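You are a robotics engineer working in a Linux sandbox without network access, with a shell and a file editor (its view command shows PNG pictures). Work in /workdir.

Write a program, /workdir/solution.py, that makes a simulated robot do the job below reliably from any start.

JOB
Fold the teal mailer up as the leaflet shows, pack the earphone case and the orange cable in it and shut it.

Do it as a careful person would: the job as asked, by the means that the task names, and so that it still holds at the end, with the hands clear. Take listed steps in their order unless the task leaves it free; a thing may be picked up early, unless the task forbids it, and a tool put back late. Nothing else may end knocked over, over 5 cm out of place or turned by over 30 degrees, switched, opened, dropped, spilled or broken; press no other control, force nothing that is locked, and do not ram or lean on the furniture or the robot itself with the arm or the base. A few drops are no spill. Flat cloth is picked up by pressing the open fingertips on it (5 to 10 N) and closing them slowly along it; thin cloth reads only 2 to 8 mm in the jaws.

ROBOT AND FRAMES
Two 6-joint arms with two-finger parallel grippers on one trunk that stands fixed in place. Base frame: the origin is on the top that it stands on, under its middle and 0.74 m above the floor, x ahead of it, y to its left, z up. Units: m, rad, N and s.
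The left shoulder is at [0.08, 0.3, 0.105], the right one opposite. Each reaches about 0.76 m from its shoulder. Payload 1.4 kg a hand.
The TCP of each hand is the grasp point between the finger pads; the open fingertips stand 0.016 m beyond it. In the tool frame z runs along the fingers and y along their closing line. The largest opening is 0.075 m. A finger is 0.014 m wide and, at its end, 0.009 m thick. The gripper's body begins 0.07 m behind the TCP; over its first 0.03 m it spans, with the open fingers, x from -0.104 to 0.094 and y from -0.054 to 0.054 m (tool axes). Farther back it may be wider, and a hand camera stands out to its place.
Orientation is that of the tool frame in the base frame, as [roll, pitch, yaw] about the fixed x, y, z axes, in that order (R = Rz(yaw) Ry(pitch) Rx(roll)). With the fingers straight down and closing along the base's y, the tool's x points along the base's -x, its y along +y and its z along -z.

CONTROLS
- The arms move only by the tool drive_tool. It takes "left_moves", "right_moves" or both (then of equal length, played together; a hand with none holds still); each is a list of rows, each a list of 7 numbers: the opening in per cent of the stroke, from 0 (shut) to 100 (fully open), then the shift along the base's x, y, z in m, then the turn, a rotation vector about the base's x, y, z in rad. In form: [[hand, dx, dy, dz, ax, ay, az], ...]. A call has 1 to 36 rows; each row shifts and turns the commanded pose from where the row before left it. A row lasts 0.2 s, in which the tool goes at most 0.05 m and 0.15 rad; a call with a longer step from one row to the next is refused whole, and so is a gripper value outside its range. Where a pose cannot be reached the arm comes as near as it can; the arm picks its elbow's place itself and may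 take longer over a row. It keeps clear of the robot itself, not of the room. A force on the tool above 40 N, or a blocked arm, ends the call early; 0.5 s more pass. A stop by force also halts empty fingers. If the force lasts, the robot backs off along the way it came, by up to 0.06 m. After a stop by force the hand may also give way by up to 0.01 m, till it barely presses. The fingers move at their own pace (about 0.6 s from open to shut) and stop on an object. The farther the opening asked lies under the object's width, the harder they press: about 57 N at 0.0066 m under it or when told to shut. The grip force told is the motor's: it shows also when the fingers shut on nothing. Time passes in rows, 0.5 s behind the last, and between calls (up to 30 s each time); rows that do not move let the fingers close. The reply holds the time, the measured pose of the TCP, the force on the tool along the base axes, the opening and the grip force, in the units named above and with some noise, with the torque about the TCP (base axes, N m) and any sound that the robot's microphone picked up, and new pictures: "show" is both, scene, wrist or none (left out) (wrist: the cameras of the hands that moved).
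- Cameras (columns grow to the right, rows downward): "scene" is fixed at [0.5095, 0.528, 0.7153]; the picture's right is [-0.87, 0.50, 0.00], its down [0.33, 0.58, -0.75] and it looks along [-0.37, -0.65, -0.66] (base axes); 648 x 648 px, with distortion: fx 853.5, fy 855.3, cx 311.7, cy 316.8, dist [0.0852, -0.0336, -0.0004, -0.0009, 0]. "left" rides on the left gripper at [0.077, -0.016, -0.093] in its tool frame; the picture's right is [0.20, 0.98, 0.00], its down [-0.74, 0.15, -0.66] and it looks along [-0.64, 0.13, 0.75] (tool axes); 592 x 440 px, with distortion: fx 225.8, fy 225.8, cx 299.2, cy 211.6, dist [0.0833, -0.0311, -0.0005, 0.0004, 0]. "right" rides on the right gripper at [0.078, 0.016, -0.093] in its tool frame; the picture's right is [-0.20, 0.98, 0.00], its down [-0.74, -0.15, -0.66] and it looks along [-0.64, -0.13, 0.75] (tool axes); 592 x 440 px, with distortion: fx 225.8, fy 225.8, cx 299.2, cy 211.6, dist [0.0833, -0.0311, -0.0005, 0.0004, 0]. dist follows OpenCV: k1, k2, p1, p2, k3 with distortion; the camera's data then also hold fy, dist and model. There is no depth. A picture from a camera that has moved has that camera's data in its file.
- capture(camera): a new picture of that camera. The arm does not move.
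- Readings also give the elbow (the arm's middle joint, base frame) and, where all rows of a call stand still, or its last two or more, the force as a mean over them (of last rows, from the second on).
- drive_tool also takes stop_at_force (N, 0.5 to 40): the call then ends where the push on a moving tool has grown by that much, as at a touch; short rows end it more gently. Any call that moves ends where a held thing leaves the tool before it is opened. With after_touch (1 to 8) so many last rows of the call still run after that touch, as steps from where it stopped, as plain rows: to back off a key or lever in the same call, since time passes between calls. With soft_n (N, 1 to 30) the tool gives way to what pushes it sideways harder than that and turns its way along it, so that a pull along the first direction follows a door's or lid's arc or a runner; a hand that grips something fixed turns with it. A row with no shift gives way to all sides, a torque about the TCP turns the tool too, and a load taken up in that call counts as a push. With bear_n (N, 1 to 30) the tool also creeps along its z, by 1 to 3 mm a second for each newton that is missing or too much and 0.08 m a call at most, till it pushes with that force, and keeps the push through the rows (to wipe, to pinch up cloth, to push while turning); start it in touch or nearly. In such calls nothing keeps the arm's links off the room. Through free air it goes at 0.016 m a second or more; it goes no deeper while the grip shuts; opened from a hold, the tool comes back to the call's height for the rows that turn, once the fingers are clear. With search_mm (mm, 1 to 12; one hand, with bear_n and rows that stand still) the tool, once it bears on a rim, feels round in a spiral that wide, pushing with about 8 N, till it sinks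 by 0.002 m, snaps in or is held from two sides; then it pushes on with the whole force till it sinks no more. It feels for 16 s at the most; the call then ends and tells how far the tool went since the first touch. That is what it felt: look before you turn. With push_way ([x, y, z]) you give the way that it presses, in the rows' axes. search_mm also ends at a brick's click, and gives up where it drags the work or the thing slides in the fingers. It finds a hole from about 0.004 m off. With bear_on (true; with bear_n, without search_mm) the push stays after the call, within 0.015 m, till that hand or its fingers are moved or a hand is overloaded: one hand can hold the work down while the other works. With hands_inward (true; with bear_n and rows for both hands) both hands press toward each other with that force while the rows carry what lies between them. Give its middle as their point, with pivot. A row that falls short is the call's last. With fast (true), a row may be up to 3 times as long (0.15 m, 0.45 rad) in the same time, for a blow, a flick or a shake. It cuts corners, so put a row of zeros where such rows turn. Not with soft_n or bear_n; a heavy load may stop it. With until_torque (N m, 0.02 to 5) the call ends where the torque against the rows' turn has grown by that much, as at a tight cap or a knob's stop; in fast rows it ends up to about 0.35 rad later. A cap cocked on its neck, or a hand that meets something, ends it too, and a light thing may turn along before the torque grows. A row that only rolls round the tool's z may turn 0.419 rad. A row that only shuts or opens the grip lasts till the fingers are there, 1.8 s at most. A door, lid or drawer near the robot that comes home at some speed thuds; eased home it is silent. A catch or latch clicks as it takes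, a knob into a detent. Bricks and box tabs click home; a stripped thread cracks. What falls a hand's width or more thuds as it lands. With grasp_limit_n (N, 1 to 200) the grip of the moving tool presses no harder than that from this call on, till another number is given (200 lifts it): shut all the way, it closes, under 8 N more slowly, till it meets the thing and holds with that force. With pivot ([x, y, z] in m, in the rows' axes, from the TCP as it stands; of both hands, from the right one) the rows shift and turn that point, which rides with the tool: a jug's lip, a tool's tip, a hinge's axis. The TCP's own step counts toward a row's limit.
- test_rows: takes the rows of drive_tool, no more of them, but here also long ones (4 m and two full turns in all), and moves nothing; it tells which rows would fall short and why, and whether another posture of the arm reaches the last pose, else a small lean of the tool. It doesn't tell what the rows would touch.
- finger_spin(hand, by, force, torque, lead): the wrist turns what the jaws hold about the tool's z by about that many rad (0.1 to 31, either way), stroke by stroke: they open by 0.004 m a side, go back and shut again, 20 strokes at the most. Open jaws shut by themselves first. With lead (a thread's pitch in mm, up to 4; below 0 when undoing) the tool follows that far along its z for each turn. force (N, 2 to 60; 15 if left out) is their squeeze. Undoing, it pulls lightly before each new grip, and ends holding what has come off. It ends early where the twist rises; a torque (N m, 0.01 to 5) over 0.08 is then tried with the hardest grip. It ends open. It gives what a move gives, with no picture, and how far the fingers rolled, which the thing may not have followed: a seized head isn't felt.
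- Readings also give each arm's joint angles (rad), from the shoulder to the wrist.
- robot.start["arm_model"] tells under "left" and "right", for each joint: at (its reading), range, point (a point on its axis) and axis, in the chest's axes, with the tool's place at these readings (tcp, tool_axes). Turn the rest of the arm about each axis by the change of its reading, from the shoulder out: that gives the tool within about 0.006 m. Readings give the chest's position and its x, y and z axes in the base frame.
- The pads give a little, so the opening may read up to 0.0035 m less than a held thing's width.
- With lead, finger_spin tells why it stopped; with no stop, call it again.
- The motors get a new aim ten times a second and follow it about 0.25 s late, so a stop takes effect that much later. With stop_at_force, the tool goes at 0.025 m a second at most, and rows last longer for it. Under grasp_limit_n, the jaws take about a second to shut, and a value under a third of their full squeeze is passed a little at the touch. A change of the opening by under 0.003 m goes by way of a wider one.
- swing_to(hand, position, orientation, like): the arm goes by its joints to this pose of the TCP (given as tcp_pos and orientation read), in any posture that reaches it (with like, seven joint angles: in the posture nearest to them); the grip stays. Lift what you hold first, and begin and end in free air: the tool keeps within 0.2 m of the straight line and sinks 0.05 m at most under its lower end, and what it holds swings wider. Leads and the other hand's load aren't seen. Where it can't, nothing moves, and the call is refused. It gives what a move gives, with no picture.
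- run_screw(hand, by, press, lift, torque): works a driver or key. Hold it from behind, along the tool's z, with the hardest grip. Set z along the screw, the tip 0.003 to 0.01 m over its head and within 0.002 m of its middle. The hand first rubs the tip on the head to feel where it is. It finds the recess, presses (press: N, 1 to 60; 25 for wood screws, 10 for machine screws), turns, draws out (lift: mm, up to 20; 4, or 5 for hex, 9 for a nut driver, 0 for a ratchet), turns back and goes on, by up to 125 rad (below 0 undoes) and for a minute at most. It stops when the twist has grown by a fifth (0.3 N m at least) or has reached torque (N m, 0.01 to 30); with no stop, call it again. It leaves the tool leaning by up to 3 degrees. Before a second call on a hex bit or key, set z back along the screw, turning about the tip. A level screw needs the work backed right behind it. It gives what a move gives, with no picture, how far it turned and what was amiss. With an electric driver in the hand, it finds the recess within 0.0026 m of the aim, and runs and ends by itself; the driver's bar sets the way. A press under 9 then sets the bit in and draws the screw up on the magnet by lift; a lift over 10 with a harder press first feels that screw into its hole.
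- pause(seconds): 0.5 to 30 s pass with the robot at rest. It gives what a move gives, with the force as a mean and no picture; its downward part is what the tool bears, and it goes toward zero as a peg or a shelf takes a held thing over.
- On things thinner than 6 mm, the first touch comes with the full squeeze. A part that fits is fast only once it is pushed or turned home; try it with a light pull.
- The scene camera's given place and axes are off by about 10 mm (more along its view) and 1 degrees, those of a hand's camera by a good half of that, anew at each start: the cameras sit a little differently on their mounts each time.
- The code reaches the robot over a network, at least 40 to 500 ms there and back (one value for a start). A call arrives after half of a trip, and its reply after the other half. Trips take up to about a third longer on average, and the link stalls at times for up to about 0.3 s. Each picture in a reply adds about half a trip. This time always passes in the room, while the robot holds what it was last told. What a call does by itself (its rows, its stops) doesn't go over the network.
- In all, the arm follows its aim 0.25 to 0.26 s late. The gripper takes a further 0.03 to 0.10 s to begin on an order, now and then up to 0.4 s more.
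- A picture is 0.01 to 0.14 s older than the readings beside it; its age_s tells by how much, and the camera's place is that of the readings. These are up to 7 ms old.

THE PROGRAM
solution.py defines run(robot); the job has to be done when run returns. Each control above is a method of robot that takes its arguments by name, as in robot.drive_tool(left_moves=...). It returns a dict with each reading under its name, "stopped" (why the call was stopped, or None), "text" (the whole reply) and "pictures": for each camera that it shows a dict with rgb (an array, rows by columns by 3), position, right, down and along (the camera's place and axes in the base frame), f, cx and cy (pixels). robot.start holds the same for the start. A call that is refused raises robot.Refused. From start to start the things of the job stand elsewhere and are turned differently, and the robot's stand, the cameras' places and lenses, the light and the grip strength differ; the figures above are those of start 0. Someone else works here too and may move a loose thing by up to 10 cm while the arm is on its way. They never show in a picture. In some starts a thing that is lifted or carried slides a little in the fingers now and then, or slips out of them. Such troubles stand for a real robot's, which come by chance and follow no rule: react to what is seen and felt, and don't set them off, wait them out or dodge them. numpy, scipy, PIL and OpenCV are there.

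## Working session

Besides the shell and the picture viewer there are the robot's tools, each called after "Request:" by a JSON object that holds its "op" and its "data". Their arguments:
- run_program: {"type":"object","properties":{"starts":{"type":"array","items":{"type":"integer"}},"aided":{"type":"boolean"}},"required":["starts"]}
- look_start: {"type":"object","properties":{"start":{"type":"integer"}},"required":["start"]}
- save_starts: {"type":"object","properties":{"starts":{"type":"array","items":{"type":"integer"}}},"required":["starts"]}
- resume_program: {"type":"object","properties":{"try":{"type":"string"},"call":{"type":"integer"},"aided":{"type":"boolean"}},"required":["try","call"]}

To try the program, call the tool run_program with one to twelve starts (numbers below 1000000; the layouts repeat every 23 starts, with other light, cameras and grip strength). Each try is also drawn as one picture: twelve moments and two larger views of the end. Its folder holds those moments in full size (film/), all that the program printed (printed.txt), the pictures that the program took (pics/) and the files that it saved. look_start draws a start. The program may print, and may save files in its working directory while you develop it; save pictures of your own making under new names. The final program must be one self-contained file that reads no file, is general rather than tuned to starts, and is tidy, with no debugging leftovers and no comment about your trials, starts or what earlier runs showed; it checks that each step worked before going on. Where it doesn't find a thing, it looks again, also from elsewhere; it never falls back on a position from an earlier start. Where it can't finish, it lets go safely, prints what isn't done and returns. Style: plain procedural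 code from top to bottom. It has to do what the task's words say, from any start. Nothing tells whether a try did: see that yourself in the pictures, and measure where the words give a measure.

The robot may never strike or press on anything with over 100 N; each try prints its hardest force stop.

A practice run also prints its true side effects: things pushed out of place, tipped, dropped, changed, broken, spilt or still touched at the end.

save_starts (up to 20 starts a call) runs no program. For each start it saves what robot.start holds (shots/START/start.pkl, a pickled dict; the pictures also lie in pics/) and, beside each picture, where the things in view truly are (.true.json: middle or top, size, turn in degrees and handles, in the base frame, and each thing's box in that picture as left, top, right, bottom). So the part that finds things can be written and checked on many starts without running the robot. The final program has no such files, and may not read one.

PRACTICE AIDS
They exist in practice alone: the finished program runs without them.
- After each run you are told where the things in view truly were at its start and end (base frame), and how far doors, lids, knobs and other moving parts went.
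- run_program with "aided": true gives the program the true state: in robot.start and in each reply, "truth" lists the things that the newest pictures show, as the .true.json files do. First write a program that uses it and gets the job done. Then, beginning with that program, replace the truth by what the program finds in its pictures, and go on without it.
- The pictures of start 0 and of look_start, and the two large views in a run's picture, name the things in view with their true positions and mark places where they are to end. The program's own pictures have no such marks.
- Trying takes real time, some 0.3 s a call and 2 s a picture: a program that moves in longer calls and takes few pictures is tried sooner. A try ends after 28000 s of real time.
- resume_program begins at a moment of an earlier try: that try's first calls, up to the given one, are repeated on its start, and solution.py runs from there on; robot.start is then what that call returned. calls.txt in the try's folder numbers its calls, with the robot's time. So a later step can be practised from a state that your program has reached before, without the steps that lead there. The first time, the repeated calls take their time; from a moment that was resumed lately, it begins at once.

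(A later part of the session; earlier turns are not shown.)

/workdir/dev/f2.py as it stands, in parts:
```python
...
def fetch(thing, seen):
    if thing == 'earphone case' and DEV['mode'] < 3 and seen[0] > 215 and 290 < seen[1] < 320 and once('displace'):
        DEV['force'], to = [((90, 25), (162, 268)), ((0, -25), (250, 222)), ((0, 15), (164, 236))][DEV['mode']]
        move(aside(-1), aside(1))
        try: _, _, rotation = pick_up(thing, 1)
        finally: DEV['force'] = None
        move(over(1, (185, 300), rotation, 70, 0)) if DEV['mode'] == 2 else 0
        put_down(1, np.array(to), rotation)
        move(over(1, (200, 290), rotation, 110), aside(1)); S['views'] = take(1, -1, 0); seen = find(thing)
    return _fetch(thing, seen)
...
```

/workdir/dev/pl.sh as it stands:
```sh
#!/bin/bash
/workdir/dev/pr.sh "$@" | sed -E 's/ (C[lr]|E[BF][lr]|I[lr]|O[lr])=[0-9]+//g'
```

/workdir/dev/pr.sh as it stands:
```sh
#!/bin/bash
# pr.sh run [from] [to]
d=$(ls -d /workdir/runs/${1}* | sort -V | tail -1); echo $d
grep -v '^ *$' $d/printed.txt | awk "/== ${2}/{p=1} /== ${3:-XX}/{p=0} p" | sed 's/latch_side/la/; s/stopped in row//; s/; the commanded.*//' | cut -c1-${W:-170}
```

```bash
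cd /workdir; for r in runs/109_*; do echo "== $r"; grep -E "Trouble|INJECT|MODE|BREAK|GRIP|OVER earph|Not done|FAILED|blocked|limit" $r/printed.txt | cut -c1-130 | tr '\n' ';' | sed 's/   */ /g; s/earphone case//g'; echo; done; W=200 dev/pl.sh 109_start234 lid | grep -v REACH | head -100
```

```text
== runs/109_start225
MODE 0; GRIP 0 0; OVER  271.1 [-74.9 301.5 0. ];INJECT displace; GRIP 90 12;Trouble in packing the : the  had to be laid handier first; OVER  276.2 [-80.1 307. 0. ]; GRIP 0 0;Trouble in packing the : the  is not in the hand; OVER  225.2 [-145.7 255.3 0. ]; GRIP 90 0;Trouble in packing the : the  had to be laid handier first; OVER  276.7 [-80.7 307.7 0. ]; GRIP 0 0; OVER  -10.8 [10.5 23.2 0. ]; GRIP 0 0; BREAK 1.3 True 48.0;
== runs/109_start226
MODE 2; GRIP 90 0;Trouble in clearing the way: the  is not in the hand; GRIP 0 38; OVER  268.8 [-81.2 300.4 0. ];INJECT displace;Trouble in packing the : the  is not in the hand; OVER  232.8 [-48.8 263.8 0. ]; GRIP 0 0; OVER  -13.1 [12.1 21.4 0. ]; GRIP 0 0; BREAK 1.3 True 62.252359634866096;
== runs/109_start227
MODE 0; GRIP 0 25; OVER  269.3 [-77.9 300.2 0. ];INJECT displace; GRIP 90 25;Trouble in packing the : the  had to be laid handier first; OVER  271.7 [-78.7 302.7 0. ]; GRIP 0 0; OVER  -12.7 [ 9.1 21.6 0. ]; GRIP 0 0; BREAK 1.3 True 57.79557616165605;
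== runs/109_start228
MODE 1; GRIP 0 12; OVER  273.9 [-79.8 305.1 0. ];INJECT displace; GRIP 0 -25; OVER  -11.4 [14. 23.1 0. ]; GRIP 0 25; BREAK 1.3 True 53.777981433444126;
== runs/109_start229
MODE 2; GRIP 90 0; OVER  269.5 [-85.3 300.3 0. ];INJECT displace;Trouble in packing the : the  is not in the hand; OVER  246.9 [-151.8 277.7 0. ]; GRIP 90 25;Trouble in packing the : the  had to be laid handier first; OVER  272.3 [-84.9 303.4 0. ]; GRIP 0 0; OVER  -14.4 [11.9 18.7 0. ]; GRIP 0 12; BREAK 1.3 True 52.0;
== runs/109_start230
MODE 2; GRIP 0 0; OVER  270.8 [-78. 302.1 0. ];INJECT displace;Trouble in packing the : the  is not in the hand; OVER  204.1 [-137.1 235.8 0. ]; GRIP 90 0;Trouble in packing the : the  had to be laid handier first; OVER  273.8 [-80.3 304.8 0. ]; GRIP 0 0; OVER  -14.6 [10.4 19.8 0. ]; GRIP 0 0; BREAK 1.3 True 50.04021405556323;
== runs/109_start231
MODE 2; OVER  330.3 [-111.8 358.8 0. ]; GRIP 0 0; OVER  -13.0 [12.2 21.6 0. ]; GRIP 0 0; BREAK 1.3 True 50.405483340271445;
== runs/109_start232
MODE 3; GRIP 90 0; OVER  272.8 [-86.8 303.5 0. ]; GRIP 0 0; OVER  -13.3 [11.1 21. 0. ]; GRIP 0 0; BREAK 1.3 True 52.0;
== runs/109_start233
MODE 3; GRIP 0 38; OVER  267.8 [-76.3 298.9 0. ]; GRIP 0 0; OVER  -13.4 [12.4 21. 0. ]; GRIP 0 0; BREAK 1.3 True 45.50611322924524;
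== runs/109_start234
MODE 3; GRIP 0 25; STOP stopped in row 1 (right hand): the force on the tool passed its limit at 40 N (the readings are from after the; OVER  269.6 [-79.3 300.7 0. ]; GRIP 0 0; OVER  -13.3 [11.5 21. 0. ]; GRIP 0 0; BREAK 1.3 True 48.0; STOP stopped in row 3 (left hand): the arm was blocked; the commanded pose is now the measured one;Trouble in shutting the lid: the lid is not down;Trouble in shutting the lid: the lid does not stand open;Trouble in shutting the lid: the lid does not stand open;Trouble in shutting the lid: the lid does not stand open;Trouble in shutting the lid: the lid does not stand open;Not done: shutting the lid;
== runs/109_start235
MODE 1; GRIP 0 12; OVER  270.0 [-81.5 300.8 0. ];INJECT displace; GRIP 0 -25; OVER  -10.0 [13.2 24.4 0. ]; GRIP 0 12; BREAK 1.3 True 56.60335276659176;
== runs/109_start247
MODE 3; GRIP 90 0;Trouble in clearing the way: the  is not in the hand; GRIP 0 0;Trouble in laying the mailer at the table's edge: the mailer does not come to the table's edge; OVER  271.4 [-93.8 305.8 0. ]; GRIP 0 0; OVER  -12.9 [ 5.3 21.6 0. ]; GRIP 0 12; BREAK 1.3 True 61.02639102792766;
/workdir/runs/109_start234
== lid 397 t724
[398] grip_lid:4 r(-61,-60,104) e(-1,2,-2) w2 |   
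[402] LOOK check_unmoved:2 299,2,-2 B=85 F=87 L=5 T=2 Wr=-2 [0.84]
[403] carry:6 l(13,171,148) e(-2,1,-2) w75 r(-62,-61,104) e(-1,1,-2) w2 |   
[407] LOOK fold_wings:10 304,-1,0 B=85 F=87 L=5 T=3 Wr=-2 [0.82]
[408] fold_wing:2 l(-95,114,119) e(-1,0,2) w0 r(-59,-60,105) e(1,2,-1) w2 |   
[409] fold_wing:3 l(-65,118,118) e(-3,1,-1) w43 r(-59,-60,106) e(1,2,0) w2 |   
[410] fold_wing:5 l(-60,112,118) e(-3,2,-1) w52 r(-58,-60,106) e(2,2,0) w2 |   
[411] fold_wing:5 l(-57,101,119) e(-2,2,0) w58 r(-58,-61,106) e(2,1,0) w2 |   
[412] fold_wing:5 l(-55,88,120) e(-2,2,1) w62 r(-57,-61,107) e(3,1,0) w2 |   
[413] fold_wing:5 l(-58,75,119) e(-1,0,2) w53 r(-57,-60,105) e(3,2,-1) w2 |   
[414] fold_wing:5 l(-55,70,115) e(2,2,1) w33 r(-58,-61,105) e(2,1,-1) w2 |   
[415] fold_wing:6 l(-56,66,110) e(2,3,1) w3 r(-60,-61,104) e(1,1,-2) w2 |   
[416] release_lid:1 r(-63,-167,135) e(-1,-2,-4) w39 |   
[417] fold_wing:2 l(-57,65,110) e(2,2,2) w3 r(-91,-114,118) e(3,0,1) w0 |   
[418] fold_wing:3 l(-57,64,109) e(2,1,1) w3 r(-66,-116,117) e(-3,1,-2) w42 |   
[419] fold_wing:5 l(-55,65,109) e(3,2,1) w3 r(-61,-109,118) e(-3,1,-1) w52 |   
[420] fold_wing:5 l(-55,64,110) e(4,1,2) w3 r(-56,-97,119) e(-1,2,-1) w57 |   
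[421] fold_wing:5 l(-54,64,110) e(4,1,2) w3 r(-56,-84,119) e(-3,3,0) w61 |   
[422] fold_wing:5 l(-53,64,111) e(6,1,2) w3 r(-59,-72,118) e(-2,3,1) w54 |   
[423] fold_wing:5 l(-53,64,110) e(6,1,2) w3 r(-56,-67,115) e(1,1,1) w33 |   
[424] fold_wing:6 l(-54,65,109) e(5,2,1) w3 r(-55,-63,110) e(4,0,2) w4 |   
[425] release_wing:4 l(-40,162,139) e(-3,2,0) w55 |   
[426] fold_wings:15 l(14,173,151) e(-1,3,1) w74 |   
[430] LOOK fold_wings:17 308,-5,0 B=85 F=87 L=4 T=2 Wl=103 Wr=162 [0.83]
[431] break_tuck:14 l(-94,7,215) e(-3,2,-2) w0 |   
[432] insist:4 l(-68,6,217) e(1,1,-2) w0 r(-60,-58,110) e(-1,1,0) w4 |   
[433] insist:4 l(-54,7,215) e(4,2,-3) w0 r(-63,-58,110) e(-3,1,0) w4 |   
[434] insist:4 l(-50,6,215) e(1,1,-2) w0 r(-63,-58,109) e(-4,1,-1) w4 |   
[435] insist:4 l(-45,6,213) e(-2,1,-1) w0 r(-63,-58,110) e(-3,1,0) w4 |   
[436] insist:4 l(-40,6,210) e(-2,1,-1) w0 r(-63,-59,110) e(-3,0,0) w4 |   
[437] insist:4 l(-35,6,205) e(-1,1,-2) w0 r(-63,-59,109) e(-3,0,-1) w4 |   
[438] insist:4 l(-31,6,199) e(-1,1,-4) w0 r(-62,-60,109) e(-2,-1,0) w4 |   
[439] insist:4 l(-27,6,195) e(-1,1,-3) w0 r(-62,-59,109) e(-2,0,0) w4 |   
[440] insist:4 l(-26,6,190) e(-2,1,-2) w0 r(-60,-60,109) e(0,-1,-1) w4 |   
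[441] insist:4 l(-24,4,188) e(-2,-1,1) w0 r(-58,-59,109) e(1,0,0) w4 |   
[442] insist:4 l(-23,4,184) e(-2,-1,3) w0 r(-58,-59,109) e(2,0,0) w4 |   
[443] insist:4 l(-25,4,177) e(-3,-1,2) w0 r(-56,-59,110) e(4,0,0) w4 |   
[444] break_tuck:17 l(-58,30,230) e(1,0,-3) w0 r(-58,-59,109) e(2,0,0) w4 |   
[445] break_tuck:19 l(-13,172,152) e(2,2,2) w75 |   
[449] LOOK break_tuck:20 309,-3,2 B=85 F=87 L=5 T=48 Wl=103 Wr=165 [0.84]
   BREAK 1.3 True 48.0
[450] take_corner:6 l(-63,6,207) e(-1,1,1) w40 |   
[451] insist:4 l(-57,6,195) e(-1,1,0) w54 |   
[452] insist:4 l(-57,5,183) e(-4,0,-2) w62 |   
[453] insist:4 l(-51,5,174) e(-1,0,-2) w67 |   
[454] insist:4 l(-49,5,165) e(1,0,-2) w69 |   
[455] insist:4 l(-48,5,156) e(2,0,-3) w71 |   
[456] insist:4 l(-49,5,153) e(1,0,0) w71 |   
[457] insist:4 l(-45,6,156) e(3,1,0) w58 |   
   STOP  1 (left hand): the held thing left the tool
[459] insist:4 l(-45,4,160) e(1,-1,1) w46 |   
   STOP  3 (left hand): the arm was blocked
[460] take_corner:8 l(-42,0,171) e(4,-5,11) w42 |   
   STOP  1 (left hand): the held thing left the tool
[462] release_wing:4 r(-39,-159,140) e(-2,1,1) w55 |   
[463] take_corner:10 l(-43,2,159) e(4,-3,4) w41 r(13,-169,151) e(-2,1,1) w75 |   
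[467] LOOK take_corner:11 312,-7,-2 B=86 F=87 L=11 T=101 Wl=103 Wr=94 [0.86]
[468] swing_lid:4 l(-30,5,155) e(7,0,1) w40 |   
[469] swing_lid:4 l(-19,5,149) e(7,0,-1) w40 |   
[470] swing_lid:4 l(-3,5,142) e(8,0,-1) w40 |   
[471] swing_lid:4 l(2,8,123) e(0,3,-10) w40 |   
[472] swing_lid:4 l(10,9,110) e(-3,4,-11) w40 |   
[473] swing_lid:4 l(17,9,101) e(-4,4,-10) w40 |   
[474] swing_lid:4 l(21,8,91) e(-5,3,-9) w40 |   
[475] swing_lid:4 l(25,8,84) e(-5,3,-5) w40 |   
[476] swing_lid:4 l(28,5,80) e(-4,0,2) w40 |   
[480] LOOK swing_lid:5 286,0,-1 B=86 F=87 L=80 T=70 Wl=106 Wr=112 [0.85]
[481] swing_lid:6 l(42,9,71) e(3,4,-6) w51 |   
[482] swing_lid:7 l(30,5,79) e(-6,0,-3) w58 |   
[483] press_lid:3 l(28,5,78) e(-8,0,0) w60 |   
[485] press_lid:7 l(48,14,144) e(-4,2,-6) w60 |   
[486] press_lid:8 l(23,173,119) e(1,1,-6) w75 r(22,-171,127) e(0,1,2) w75 |   
[490] LOOK press_lid:9 275,4,-1 B=86 F=88 L=59 T=38 Wl=108 Wr=112 [0.86]
Trouble in shutting the lid: the lid is not down
[491] withdraw:16 l(38,186,197) e(1,1,-9) w75 |   
[492] withdraw:16 r(29,-190,212) e(-3,2,-3) w75 |   
[493] withdraw:19 l(39,213,192) e(1,3,-5) w75 |   
[494] withdraw:19 r(27,-209,210) e(-2,1,-2) w75 |   
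[495] withdraw:20 l(-18,290,135) e(0,4,-5) w75 r(-13,-292,141) e(-2,2,1) w75 |   
[500] regroup:7 l(19,178,118) e(-3,6,-7) w75 r(20,-175,125) e(-2,-3,0) w75 |   
[504] LOOK regroup:8 275,4,-1 B=87 F=88 L=58 T=39 Wl=104 Wr=104 [0.88]
[505] settle:7 r(21,-171,124) e(-2,1,-1) w75 |   
[506] settle:7 r(23,-172,126) e(-1,0,1) w75 |   
[507] settle:7 l(20,178,119) e(-2,6,-6) w75 |   
[508] settle:7 l(20,176,117) e(-2,4,-8) w75 |   
Trouble in shutting the lid: the lid does not stand open
[509] withdraw:16 l(20,190,201) e(0,-2,-4) w75 |   
[510] withdraw:16 r(23,-187,211) e(0,2,-3) w75 |   
[511] withdraw:19 l(21,208,204) e(2,-2,3) w75 |   
[512] withdraw:19 r(23,-210,211) e(0,0,0) w75 |   
[513] withdraw:20 l(-17,285,140) e(1,-1,0) w75 r(-11,-292,141) e(0,1,1) w75 |   
[518] regroup:7 l(20,173,127) e(-2,1,2) w75 r(20,-175,126) e(-2,-3,1) w75 |   
[522] LOOK regroup:8 275,3,-1 B=87 F=88 L=57 T=39 Wl=104 Wr=104 [0.88]
Trouble in shutting the lid: the lid does not stand open
[523] withdraw:16 l(21,186,213) e(-1,-3,-2) w75 |   
[524] withdraw:16 r(22,-189,211) e(0,2,-3) w75 |   
[525] withdraw:19 l(24,208,215) e(2,-2,2) w75 |   
[526] withdraw:19 r(22,-209,210) e(0,1,-1) w75 |   
```

```bash
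cd /workdir; for r in runs/108_* runs/109_*; do echo -n "${r: -3}: "; grep -E "LOOK take_corner|LOOK swing_lid|take_corner:(8|10) " $r/printed.txt | sed -E 's/.*take_corner:8 l\(([^)]*)\) e\(([^)]*)\) (w[0-9]+).*/A(\2)\3/; s/.*take_corner:10 l\(([^)]*)\) e\(([^)]*)\) (w[0-9]+).*/B(\2)\3/; s/.*LOOK take_corner.* L=([-0-9]+).* T=([-0-9]+).*/L\1 T\2/; s/.*LOOK swing_lid.* L=([-0-9]+).* T=([-0-9]+).*/=> L\1 T\2/' | tr '\n' ' '; echo; done; grep -c "held thing" runs/109_*/printed.txt | tr '\n' ' '; grep -A1 "held thing\|blocked" runs/109_*/printed.txt | grep -v "^--" | sed -E 's/.*STOP stopped in row ([0-9]+).*(held|blocked).*/\1\2/; s/.*\] ([a-z_]+:[0-9]+) .*/\1;/' | tr '\n' ' '
```

```text
211: A(-2,1,-8)w42 A(-1,-2,-1)w42 B(4,2,-4)w40 L8 T116 => L76 T110 
212: A(0,-1,3)w42 B(0,5,-10)w40 L11 T116 A(1,-1,-3)w42 B(3,2,-10)w42 L11 T116 => L69 T107 
213: A(0,1,-3)w43 B(2,1,-6)w41 L10 T115 A(-2,-2,-1)w42 B(2,3,-7)w42 L9 T115 => L73 T112 
214: A(1,-2,1)w42 A(0,-1,0)w42 B(0,3,-7)w42 L10 T115 => L75 T98 
215: A(3,-2,0)w42 B(1,2,-4)w40 L5 T141 A(0,-1,0)w42 B(2,4,-8)w41 L9 T152 => L72 T106 
216: A(-1,0,-3)w42 B(2,1,-6)w40 L9 T115 => L74 T111 
217: A(3,-3,6)w42 A(4,-9,20)w42 B(6,-5,4)w40 L14 T95 A(3,-3,2)w42 B(4,2,-8)w41 L11 T118 => L74 T111 
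218: A(-6,-5,-4)w42 B(0,1,-9)w42 L13 T113 => L72 T120 
219: A(-1,-2,-1)w42 A(-2,-3,0)w42 B(6,1,-4)w40 L9 T117 => L74 T105 
220: A(0,-3,1)w41 B(4,0,-2)w40 L5 T117 A(1,-3,-1)w42 B(3,1,-6)w41 L12 T118 => L75 T116 
221: 
224: A(3,-5,-1)w43 A(0,-1,-4)w42 B(3,2,-4)w41 L7 T115 => L72 T98 
225: A(1,-2,-1)w42 B(6,1,-6)w40 L9 T115 => L77 T106 
226: A(0,1,-4)w42 B(2,2,-6)w41 L8 T115 => L73 T115 
227: A(3,-1,0)w42 B(3,1,-6)w40 L7 T114 => L77 T105 
228: A(-2,1,-6)w43 B(-2,2,-2)w42 L4 T116 => L73 T120 
229: A(-4,-2,-4)w42 B(-1,-1,-4)w40 L7 T115 => L76 T94 
230: A(-4,-3,-2)w42 B(0,-1,-3)w40 L9 T115 => L75 T107 
231: A(-4,-1,-3)w42 B(-1,1,-2)w41 L10 T118 => L76 T104 
232: A(-3,-4,-1)w42 B(0,1,-4)w42 L11 T115 => L75 T101 
233: A(-1,3,-6)w42 B(0,4,-5)w41 L7 T115 => L75 T109 
234: A(4,-5,11)w42 B(4,-3,4)w41 L11 T101 => L80 T70 
235: A(0,-5,3)w42 B(2,0,-2)w40 L8 T116 => L74 T107 
247: A(1,0,-4)w41 B(0,1,-2)w41 L5 T116 => L71 T106 
runs/109_start225/printed.txt:3 runs/109_start226/printed.txt:3 runs/109_start227/printed.txt:1 runs/109_start228/printed.txt:2 runs/109_start229/printed.txt:5 runs/109_start230/printed.txt:2 runs/109_start231/printed.txt:3 runs/109_start232/printed.txt:7 runs/109_start233/printed.txt:2 runs/109_start234/printed.txt:2 runs/109_start235/printed.txt:3 runs/109_start247/printed.txt:3 1held insist:4; 3held release_wing:4; 1held swing_lid:4; 4held pick_up:14; 3held release_wing:4; 2held swing_lid:4; 4held release_wing:4; 4held 1held latch_side:22; 1held insist:4; 3held 2held take_corner:8; 2held swing_lid:4; 2held swing_lid:4; 2held take_corner:8; 2held swing_lid:4; 3held 4held take_corner:8; 1held swing_lid:4; 4held latch_side:22; 4held fold_wing:6; 1held insist:4; 3held 3held take_corner:8; 2held swing_lid:4; 2held swing_lid:4; 3held take_corner:8; 2held swing_lid:4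; 1held insist:4; 3blocked take_corner:8; 1held release_wing:4; 1held insist:4; 3held release_wing:4; 2held swing_lid:4; 3held take_corner:8; 2held swing_lid:4; 1held swing_lid:4; 
```

```bash
cd /workdir; grep -v '^ *$' runs/109_start234/printed.txt | grep -v REACH | grep -B6 -A8 "passed its limit" | cut -c1-150;  W=150 dev/pl.sh 109_start247 edge lift | head -80 | grep -v "carry\|drag:1[0-9]\|drag:2[0-2]"
```

```text
[295] latch_side:15 r(-6,-70,48) e(6,0,-3) w55 t24 g0 sumnan |   
[296] curl_down:1 r(-9,-73,34) e(6,5,-2) w33 |   
[297] latch_side:22 r(-8,-77,31) e(7,9,-1) w25 t-3 g3 sumnan |   
[298] latch_side:23 r(-12,-75,33) e(3,14,2) w9 t-1 g18 sumnan |   
[299] latch_side:25 r(-9,-68,36) e(6,25,3) w9 t-4 g58 sumnan |   
[300] latch_side:26 r(-13,-57,35) e(2,40,1) w10 t-7 g59 sumnan |   
   STOP stopped in row 1 (right hand): the force on the tool passed its limit at 40 N (the readings are from after the
   HEARD click, click
[302] latch_side:28 r(-11,-56,27) e(4,37,-6) w11 t-4 g11 sumnan |   
[303] latch_side:29 r(-12,-73,29) e(3,16,-2) w10 t-2 g10 sumnan |   
[304] latch_side:33 r(4,-83,63) e(2,-5,-11) w38 t5 g0 sumnan |   
[305] latch_side:36 r(24,-177,119) e(2,-5,-6) w75 t-2 g0 sumnan |   
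[309] LOOK latch_side:37 295,1,-12 B=84 Cl=83 Cr=79 EBl=90 EBr=103 EFl=90 EFr=91 F=87 Il=95 Ir=101 L=5 Ol=87 Or=86 [0.91]
[310] press_side:8 r(4,-94,61) e(4,-7,-5) w0 |   
[311] press_side:10 r(3,-92,74) e(3,-5,-6) w0 |   
/workdir/runs/109_start247
== edge 48 t58
[56] drag:26 l(82,171,68) e(0,1,-2) w0 r(81,-171,68) e(-1,-1,-2) w0 |   
[60] LOOK drag:27 156,-100,23 Wr=7 [0.94]
[68] drag:26 l(83,171,66) e(1,1,-4) w0 r(81,-172,69) e(-1,-2,-1) w0 |   
[72] LOOK drag:27 156,-100,23 Wr=3 [0.94]
[80] drag:26 l(83,172,68) e(1,2,-2) w0 r(82,-173,67) e(0,-3,-3) w0 |   
[84] LOOK drag:27 155,-100,23 Wr=2 [0.94]
[92] drag:26 l(83,173,66) e(1,3,-4) w0 r(83,-171,66) e(1,-1,-4) w0 |   
[96] LOOK drag:27 155,-100,23  [0.94]
Trouble in laying the mailer at the table's edge: the mailer does not come to the table's edge
[97] withdraw:16 l(83,172,152) e(0,0,-5) w25 |   
[98] withdraw:16 r(84,-172,152) e(1,-1,-3) w25 |   
[99] withdraw:19 l(38,211,152) e(-2,1,0) w25 |   
[100] withdraw:19 r(41,-211,148) e(1,-1,-4) w25 |   
[101] withdraw:20 l(245,320,139) e(-2,1,-1) w75 r(-4,-279,140) e(-1,1,0) w75 |   
[114] drag:26 l(82,173,66) e(0,3,-4) w0 r(82,-174,66) e(0,-4,-4) w0 |   
[118] LOOK drag:27 343,25,4 EFr=-2 F=-3 Wl=2 Wr=3 [0.95]
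[127] drag:26 l(81,173,65) e(-1,3,-5) w0 r(81,-175,64) e(-1,-5,-6) w0 |   
[131] LOOK drag:27 345,32,0 EFr=-2 F=-3 Wl=5 [0.95]
[132] calibrate:3 l(-39,109,109) e(1,-1,-1) w75 r(-37,-110,109) e(3,0,-1) w75 |   
[136] calibrate:3 l(-1,133,57) e(-1,1,0) w50 r(0,-136,57) e(0,-4,0) w50 |   
[140] calibrate:3 l(-30,200,67) e(0,0,-3) w75 r(-30,-202,68) e(0,-2,-2) w75 |   
[144] calibrate:3 l(-2,151,58) e(-2,1,-2) w75 r(-2,-152,57) e(-2,-2,-3) w75 |   
[148] calibrate:3 l(-2,200,98) e(-2,0,-2) w75 r(-1,-204,98) e(-1,-4,-2) w75 |   
FIT 0.95
CAL [346.4  28.4   0.1] None edge 325.35999999999996 [ 1.1  0.2 -0.6 -2.7  0.6 -0.8] [-1.  -0.4  0.9 -1.4 -0.3 -2.1] [-7.  -2.6  4.5 -0.1 -0.3  0.3]
[152] calibrate_at_edge:7 l(21,172,123) e(-1,0,-2) w75 r(22,-175,124) e(0,-3,-1) w75 |   
```

```bash
cd /workdir && wc -l src/*.py && cat src/a_core.py
```

```text
  350 src/a_core.py
  274 src/b_vision.py
  100 src/c_find.py
  647 src/d_steps.py
  284 src/e_close.py
   56 src/y_run.py
 1711 total
"""Fold the teal mailer, pack the earphone case and the orange cable in it, and shut it.

Units are mm, degrees and N; only joint angles are in rad. A side s is 1 for the left and
-1 for the right. The mailer's frame has its origin under the middle of the bottom panel,
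u toward the front wall, v to the left and z up. Poses are written for the left hand and
mirrored for the right one.
"""
import re
from contextlib import suppress

import cv2
import numpy as np
from scipy.spatial.transform import Rotation

NAME = {1: 'left', -1: 'right', 0: 'scene'}
JOINTS = [0, 1, 3, 4, 5, 6]                      # the six joints among the seven readings
STIFFNESS = np.array([80, 80, 80, 10, 10, 10.])  # of the joints, N m per rad
TIP = 18                                         # from the TCP to the shut fingertips
OPEN = 75
DOWN = np.diag([-1., 1., -1.])
X, Y, Z = np.eye(3)
S = {}                                           # all that is known of the robot and the work


class Trouble(Exception):
    """A step did not work out."""


def require(condition, otherwise):
    if not condition:
        raise Trouble(otherwise)


# ---------------------------------------------------------------- geometry

def turn(axis, degrees):
    return Rotation.from_rotvec(np.radians(degrees) * np.asarray(axis, float)).as_matrix()


def frame(rotation, origin):
    out = np.eye(4)
    out[:3, :3], out[:3, 3] = rotation, origin
    return out


def carried(frames, points):
    """The points as moved by one 4x4 frame, or each by its own."""
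    return np.einsum('...ij,...j->...i', frames[..., :3, :3], points) + frames[..., :3, 3]


def turn_between(a, b):
    return Rotation.from_matrix(b[:3, :3] @ a[:3, :3].T).as_rotvec()


def linkage(points, axes, parents, angles, root=np.eye(4)):
    """The frames of hinged parts at these angles (rad), and the twist of each hinge."""
    frames = np.tile(np.eye(4), (len(axes), 1, 1))
    frames[:, :3, :3] = Rotation.from_rotvec(axes * angles[:, None]).as_matrix()
    frames[:, :3, 3] = points - carried(frames, points)
    for i, parent in enumerate(parents):
        frames[i] = (frames[parent] if parent >= 0 else root) @ frames[i]
    axes = np.einsum('kij,kj->ki', frames[:, :3, :3], axes)
    return frames, np.c_[np.cross(carried(frames, points), axes), axes]


# ---------------------------------------------------------------- the mailer's blank

def cut_blank():
    """(name, side) -> (parent, hinge point, hinge axis, outline) of each panel, lying flat."""
    def oblong(u0, u1, v0, v1):
        return [(u0, v0), (u1, v0), (u1, v1), (u0, v1)]

    def both_sides(half):
        return half + [(u, -v) for u, v in half[::-1] if v]

    panels = {
        ('bottom', 0): (None, (0, 0), Z, oblong(-56.5, 56.5, -93.3, 93.3)),
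        ('front', 0): (('bottom', 0), (56.5, 0), -Y,
                       both_sides([(56.5, 90), (118.7, 90), (118.7, 11), (111, 8), (108, 0)])),
        ('back', 0): (('bottom', 0), (-56.5, 0), Y, oblong(-119.2, -56.5, -90, 90)),
        ('lid', 0): (('back', 0), (-119.2, 0), Y, oblong(-229.1, -119.2, -82, 82)),
        ('tuck', 0): (('lid', 0), (-229.1, 0), Y,
                      both_sides([(-229.1, 77), (-268, 76), (-280, 71), (-285, 58)]))}
    ear = [(58.5, 90), (116, 90), (114.5, 118), (101, 142), (62.5, 142), (58.5, 138)]
    wing = [(-121, 82), (-124, 95), (-131, 108), (-146, 123), (-168, 135), (-203, 135), (-222, 82)]
    for s in (1, -1):
        for name, parent, hinge, outline in (
                ('front ear', ('front', 0), 90, ear),
                ('back ear', ('back', 0), 90, [(-u, v) for u, v in ear]),
                ('outer', ('bottom', 0), 93.3, oblong(-57, 57, 93.3, 156.3)),
                ('top', ('outer', s), 156.3, oblong(-53.5, 53.5, 156.3, 163.2)),
                ('inner', ('top', s), 163.2, [(-53, 163.2), (53, 163.2), (50, 224), (-50, 224)]),
                ('wing', ('lid', 0), 82, wing)):
            panels[name, s] = (parent, (0, s * hinge), s * X, [(u, s * v) for u, v in outline])
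    return panels


CARD = 3.0
PANELS = cut_blank()
KEYS = list(PANELS)
PARENTS = [KEYS.index(p[0]) if p[0] else -1 for p in PANELS.values()]
HINGE_POINTS = np.array([(*p[1], CARD / 2) for p in PANELS.values()])
HINGE_AXES = np.array([p[2] for p in PANELS.values()])


def index(name, s=1):
    return KEYS.index((name, 0) if (name, 0) in PANELS else (name.replace('_', ' '), s))


def mailer_frame(place):
    return frame(turn(Z, place[2]), (place[0], place[1], 0))


def folded(angles, place=(0, 0, 0)):
    return linkage(HINGE_POINTS, HINGE_AXES, PARENTS, np.radians(angles), mailer_frame(place))


def on(panel, u, v, off=0, **angles):
    """Where the blank's point (u, v), off outside the panel, lies once the creases stand at
    these angles; and the way that folds the panel further."""
    all_angles = np.zeros(len(KEYS))
    for name, angle in angles.items():
        all_angles[index(name)] = angle
    part = folded(all_angles)[0][index(panel)]
    return carried(part, np.array([u, v, -off], float)), part[:3, 2]


# ---------------------------------------------------------------- the arms

def begin(robot):
    S.clear()
    hand = [2.5] * 6 + [3, 3, 5, 0.6, 0.6, 0.6]  # how far its joints and its camera's mount may be off
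    S.update(robot=robot, reply=robot.start, arm={}, sent={}, goal={}, posture={}, adrift=set(), clicks=0, latched=set(),
             place=np.array([250., 0, 0]), angles=np.zeros(len(KEYS)), errors={s: np.zeros(12) for s in NAME},
             certainty=np.diag(np.array(hand + hand + [1] * 6 + [10, 10, 20, 1, 1, 1]) ** -2.))
    chest = np.array(robot.start['chest position'])
    for s in (1, -1):
        model = robot.start['arm_model'][NAME[s]]
        axes = np.array(model['axis'])[JOINTS]
        tool = Rotation.from_matrix(np.array(model['tool_axes']).T).as_matrix()
        S['arm'][s] = dict(at=np.array(model['at'])[JOINTS], limits=np.array(model['range'])[JOINTS],
                           points=1000 * (np.array(model['point'])[JOINTS] + chest),
                           axes=axes / np.linalg.norm(axes, axis=1)[:, None],
                           tips=frame(tool, 1000 * (model['tcp'] + chest) + TIP * tool[:, 2]))
        S['sent'][s] = read_tcp(s)
        take_stock(s)


def call(control, **arguments):
    try:
        S['reply'] = getattr(S['robot'], control)(**arguments)
    except S['robot'].Refused as refusal:
        lose_track((1, -1))
        raise Trouble(f'the robot refused: {refusal}') from None
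    S['clicks'] += (S['reply'].get('heard') or '').count('click')


def forward(s, q):
    """The frame of the fingertips at joint angles q, the joints' twists and the links' frames."""
    arm = S['arm'][s]
    links, twists = linkage(arm['points'], arm['axes'], range(-1, 5), q - arm['at'])
    return links[-1] @ arm['tips'], twists, links


def inverse(s, pose, q):
    """Joint angles near q that reach the pose; at a joint's limit the place goes before the turn."""
    low, high = (S['arm'][s]['limits'] + [0.02, -0.02]).T + joint_errors(s)
    for _ in range(40):
        tips, twists, _ = forward(s, q)
        miss = np.r_[pose[:3, 3] - tips[:3, 3], 40 * turn_between(tips, pose)]
        slopes = np.c_[twists[:, :3] + np.cross(twists[:, 3:], tips[:3, 3]), 40 * twists[:, 3:]]
        for _ in range(2):
            step = np.linalg.solve(slopes @ slopes.T + np.eye(6), slopes @ miss)
            slopes[((q <= low) & (step < 0)) | ((q >= high) & (step > 0))] = 0
        q = np.clip(q + step * min(1, 0.3 / (np.abs(step).max() + 1e-9)), low, high)
        if np.abs(step).max() < 5e-4:
            break
    return q


def joint_errors(s):
    """By how much the joints truly stand beyond their readings, as the cameras have shown."""
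    return np.radians(S['errors'][s][:6])


def read_joints(s):
    return np.array(S['reply'][NAME[s] + '_joint angles'])[JOINTS]


def read_tcp(s):
    return frame(Rotation.from_euler('xyz', S['reply'][NAME[s] + '_orientation']).as_matrix(),
                 1000 * np.array(S['reply'][NAME[s] + '_tcp_pos']))


def read_width(s):
    return 1000 * S['reply'][NAME[s] + '_gripper_width']


def fingertips(s):
    return forward(s, read_joints(s) + joint_errors(s))[0]


def take_stock(s):
    """Make the hand's goal the pose in which it stands."""
    S['posture'][s] = read_joints(s) + joint_errors(s)
    S['goal'][s] = (fingertips(s), min(OPEN, read_width(s)), np.zeros(3))


def lose_track(hands):
    """After a stop, the hands are told to be about where they stand."""
    S['sent'].update({s: read_tcp(s) for s in hands})
    S['adrift'].update(hands)


def command(s, q, force):
    """The TCP pose to ask for so that the soft joints stand at q while the fingertips push."""
    tips, twists, _ = forward(s, q)
    torque = twists @ np.r_[force, np.cross(tips[:3, 3], force)] / 1000
    asked = np.clip(q + torque / STIFFNESS - joint_errors(s), *(S['arm'][s]['limits'] + [0.015, -0.015]).T)
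    return forward(s, asked)[0] @ frame(np.eye(3), -TIP * Z)


def blend(a, b, share):
    rotation = Rotation.from_rotvec(share * turn_between(a, b)).as_matrix() @ a[:3, :3]
    return frame(rotation, a[:3, 3] + share * (b[:3, 3] - a[:3, 3]))


def plan(steps, speed):
    """One entry a row: side -> (TCP pose to ask for, opening)."""
    path = []
    for step in steps:
        hands = [s for s in (1, -1) if s in step]
        rows = step.get('rows', 1)
        for s in hands:
            (a, _, push_a), (b, _, push_b) = S['goal'][s], step[s]
            way = np.linalg.norm(b[:3, 3] - a[:3, 3] + 2.5 * (push_b - push_a))
            rows = max(rows, way / step.get('speed', speed), np.linalg.norm(turn_between(a, b)) / 0.13)
        rows = int(np.ceil(rows))
        for share in np.arange(1, rows + 1) / rows:
            path.append({})
            for s in hands:
                (a, _, push_a), (b, width, push_b) = S['goal'][s], step[s]
                S['posture'][s] = inverse(s, blend(a, b, share), S['posture'][s])
                path[-1][s] = command(s, S['posture'][s], push_a + share * (push_b - push_a)), width
        S['goal'].update({s: step[s] for s in hands})
    return path


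def send(path, hands, options):
    """Drive as much of the path as fits into one call; returns the entry that each row serves."""
    rows, serves = {s: [] for s in hands}, []
    for i, entry in enumerate(path):
        shift = {s: np.r_[(entry[s][0][:3, 3] - S['sent'][s][:3, 3]) / 1000,
                          turn_between(S['sent'][s], entry[s][0])] for s in hands}
        longest = 0.048 if i else 0.02
        n = 1 + int(max(max(np.linalg.norm(d[:3]) / longest, np.linalg.norm(d[3:]) / 0.148)
                        for d in shift.values()))
        if len(serves) + n > 36:
            break
        serves += [i] * n
        for s in hands:
            rows[s] += [[float(entry[s][1]) / OPEN * 100, *map(float, shift[s] / n)]] * n
            S['sent'][s] = entry[s][0]
    require(serves, 'a hand is far from where it should be')
    call('drive_tool', **{NAME[s] + '_moves': rows[s] for s in hands}, **options)
    return serves


def move(*steps, speed=40, **options):
    """Lead the hands through the steps, at most speed mm a row.

    A step maps sides to goals, and may give its own 'speed' or a least number of 'rows'."""
    entry = {s: (S['sent'][s], S['goal'][s][1]) for s in (1, -1)}
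    hands = [s for s in (1, -1) if any(s in step for step in steps)]
    path = [entry := entry | row for row in plan(steps, speed)]
    setbacks, pushing = 0, any(S['goal'][s][2].any() for s in hands)
    while path:
        serves = send(path, hands, options)
        stopped = S['reply']['stopped']
        short = [line for line in S['reply']['text'].split('\n') if 'out of reach' in line]
        if not stopped and not short:
            path = path[serves[-1] + 1:]
            continue
        hands = [1, -1] if stopped else hands
        lose_track(hands)
        why = stopped or short[0]
        skip = not stopped or (pushing and 'blocked' in why)  # a hand that is meant to push may well stand still
        setbacks += 1 if skip or 'held thing' in why else 3
        if setbacks > 5:
            for s in hands:
                take_stock(s)
            raise Trouble(why)
        row = int((re.findall(r'row (\d+)', why) or [1])[0])
        path = path[serves[min(row, len(serves)) - 1] + skip:]


def insist(*steps, until=lambda: False):
    """Take the steps one by one, asking each time for what the soft joints have given way."""
    lags = {s: np.zeros(6) for s in (1, -1)}
    for step in steps:
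        move({s: (frame(Rotation.from_rotvec(lags[s][3:]).as_matrix() @ pose[:3, :3], pose[:3, 3] + lags[s][:3]), *rest)
              for s, (pose, *rest) in step.items()}, speed=10)
        for s, (pose, _, _) in step.items():
            miss = np.r_[pose[:3, 3] - fingertips(s)[:3, 3], turn_between(fingertips(s), pose)]
            lags[s] = np.clip(lags[s] + 0.7 * miss, *np.outer([-1, 1], [35, 35, 35, 0.2, 0.2, 0.2]))
        if until():
            break


def settle():
    """Find out where the hands that were stopped are told to be: in free air, midway between
    where they come to rest from one side and from the other."""
    while S['adrift']:
        s, rests = S['adrift'].pop(), []
        pose, width, _ = S['goal'][s]
        for way in (15, -15):
            move(*[goal(s, pose[:3, 3] + shift, pose[:3, :3], width) for shift in (way, 0)], speed=15)
            rests.append(read_tcp(s))
        S['sent'][s] = blend(*rests, 0.5)


def wait(seconds):
    call('pause', seconds=seconds)


def lean(toward, tilt, yaw):
    """Fingers down at this yaw, then tilted so that the wrist goes toward that compass angle."""
    return turn(turn(Z, toward) @ Y, tilt) @ turn(Z, yaw) @ DOWN


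def goal(s, point, rotation, width=0):
    """A step that puts the fingertips at a point of the base frame."""
    return {s: (frame(rotation, point), width, np.zeros(3))}


def at(s, point, rotation, width=0, pad=0, push=(0, 0, 0)):
    """A step in the mailer's frame: the spot pad aside from the middle between the fingertips
    goes to the point and pushes there."""
    mirror, mailer = np.diag([1, s, 1, 1]), mailer_frame(S['place'])
    pose = frame(rotation, np.asarray(point) - pad * rotation[:, 1])
    force = (mailer @ mirror)[:3, :3] @ push
    return {s: (mailer @ mirror @ pose @ mirror, float(np.clip(width, 0, OPEN)), force)}


def slow(step, speed):
    return step | {'speed': speed}


def lasting(step, rows):
    return step | {'rows': rows}
```

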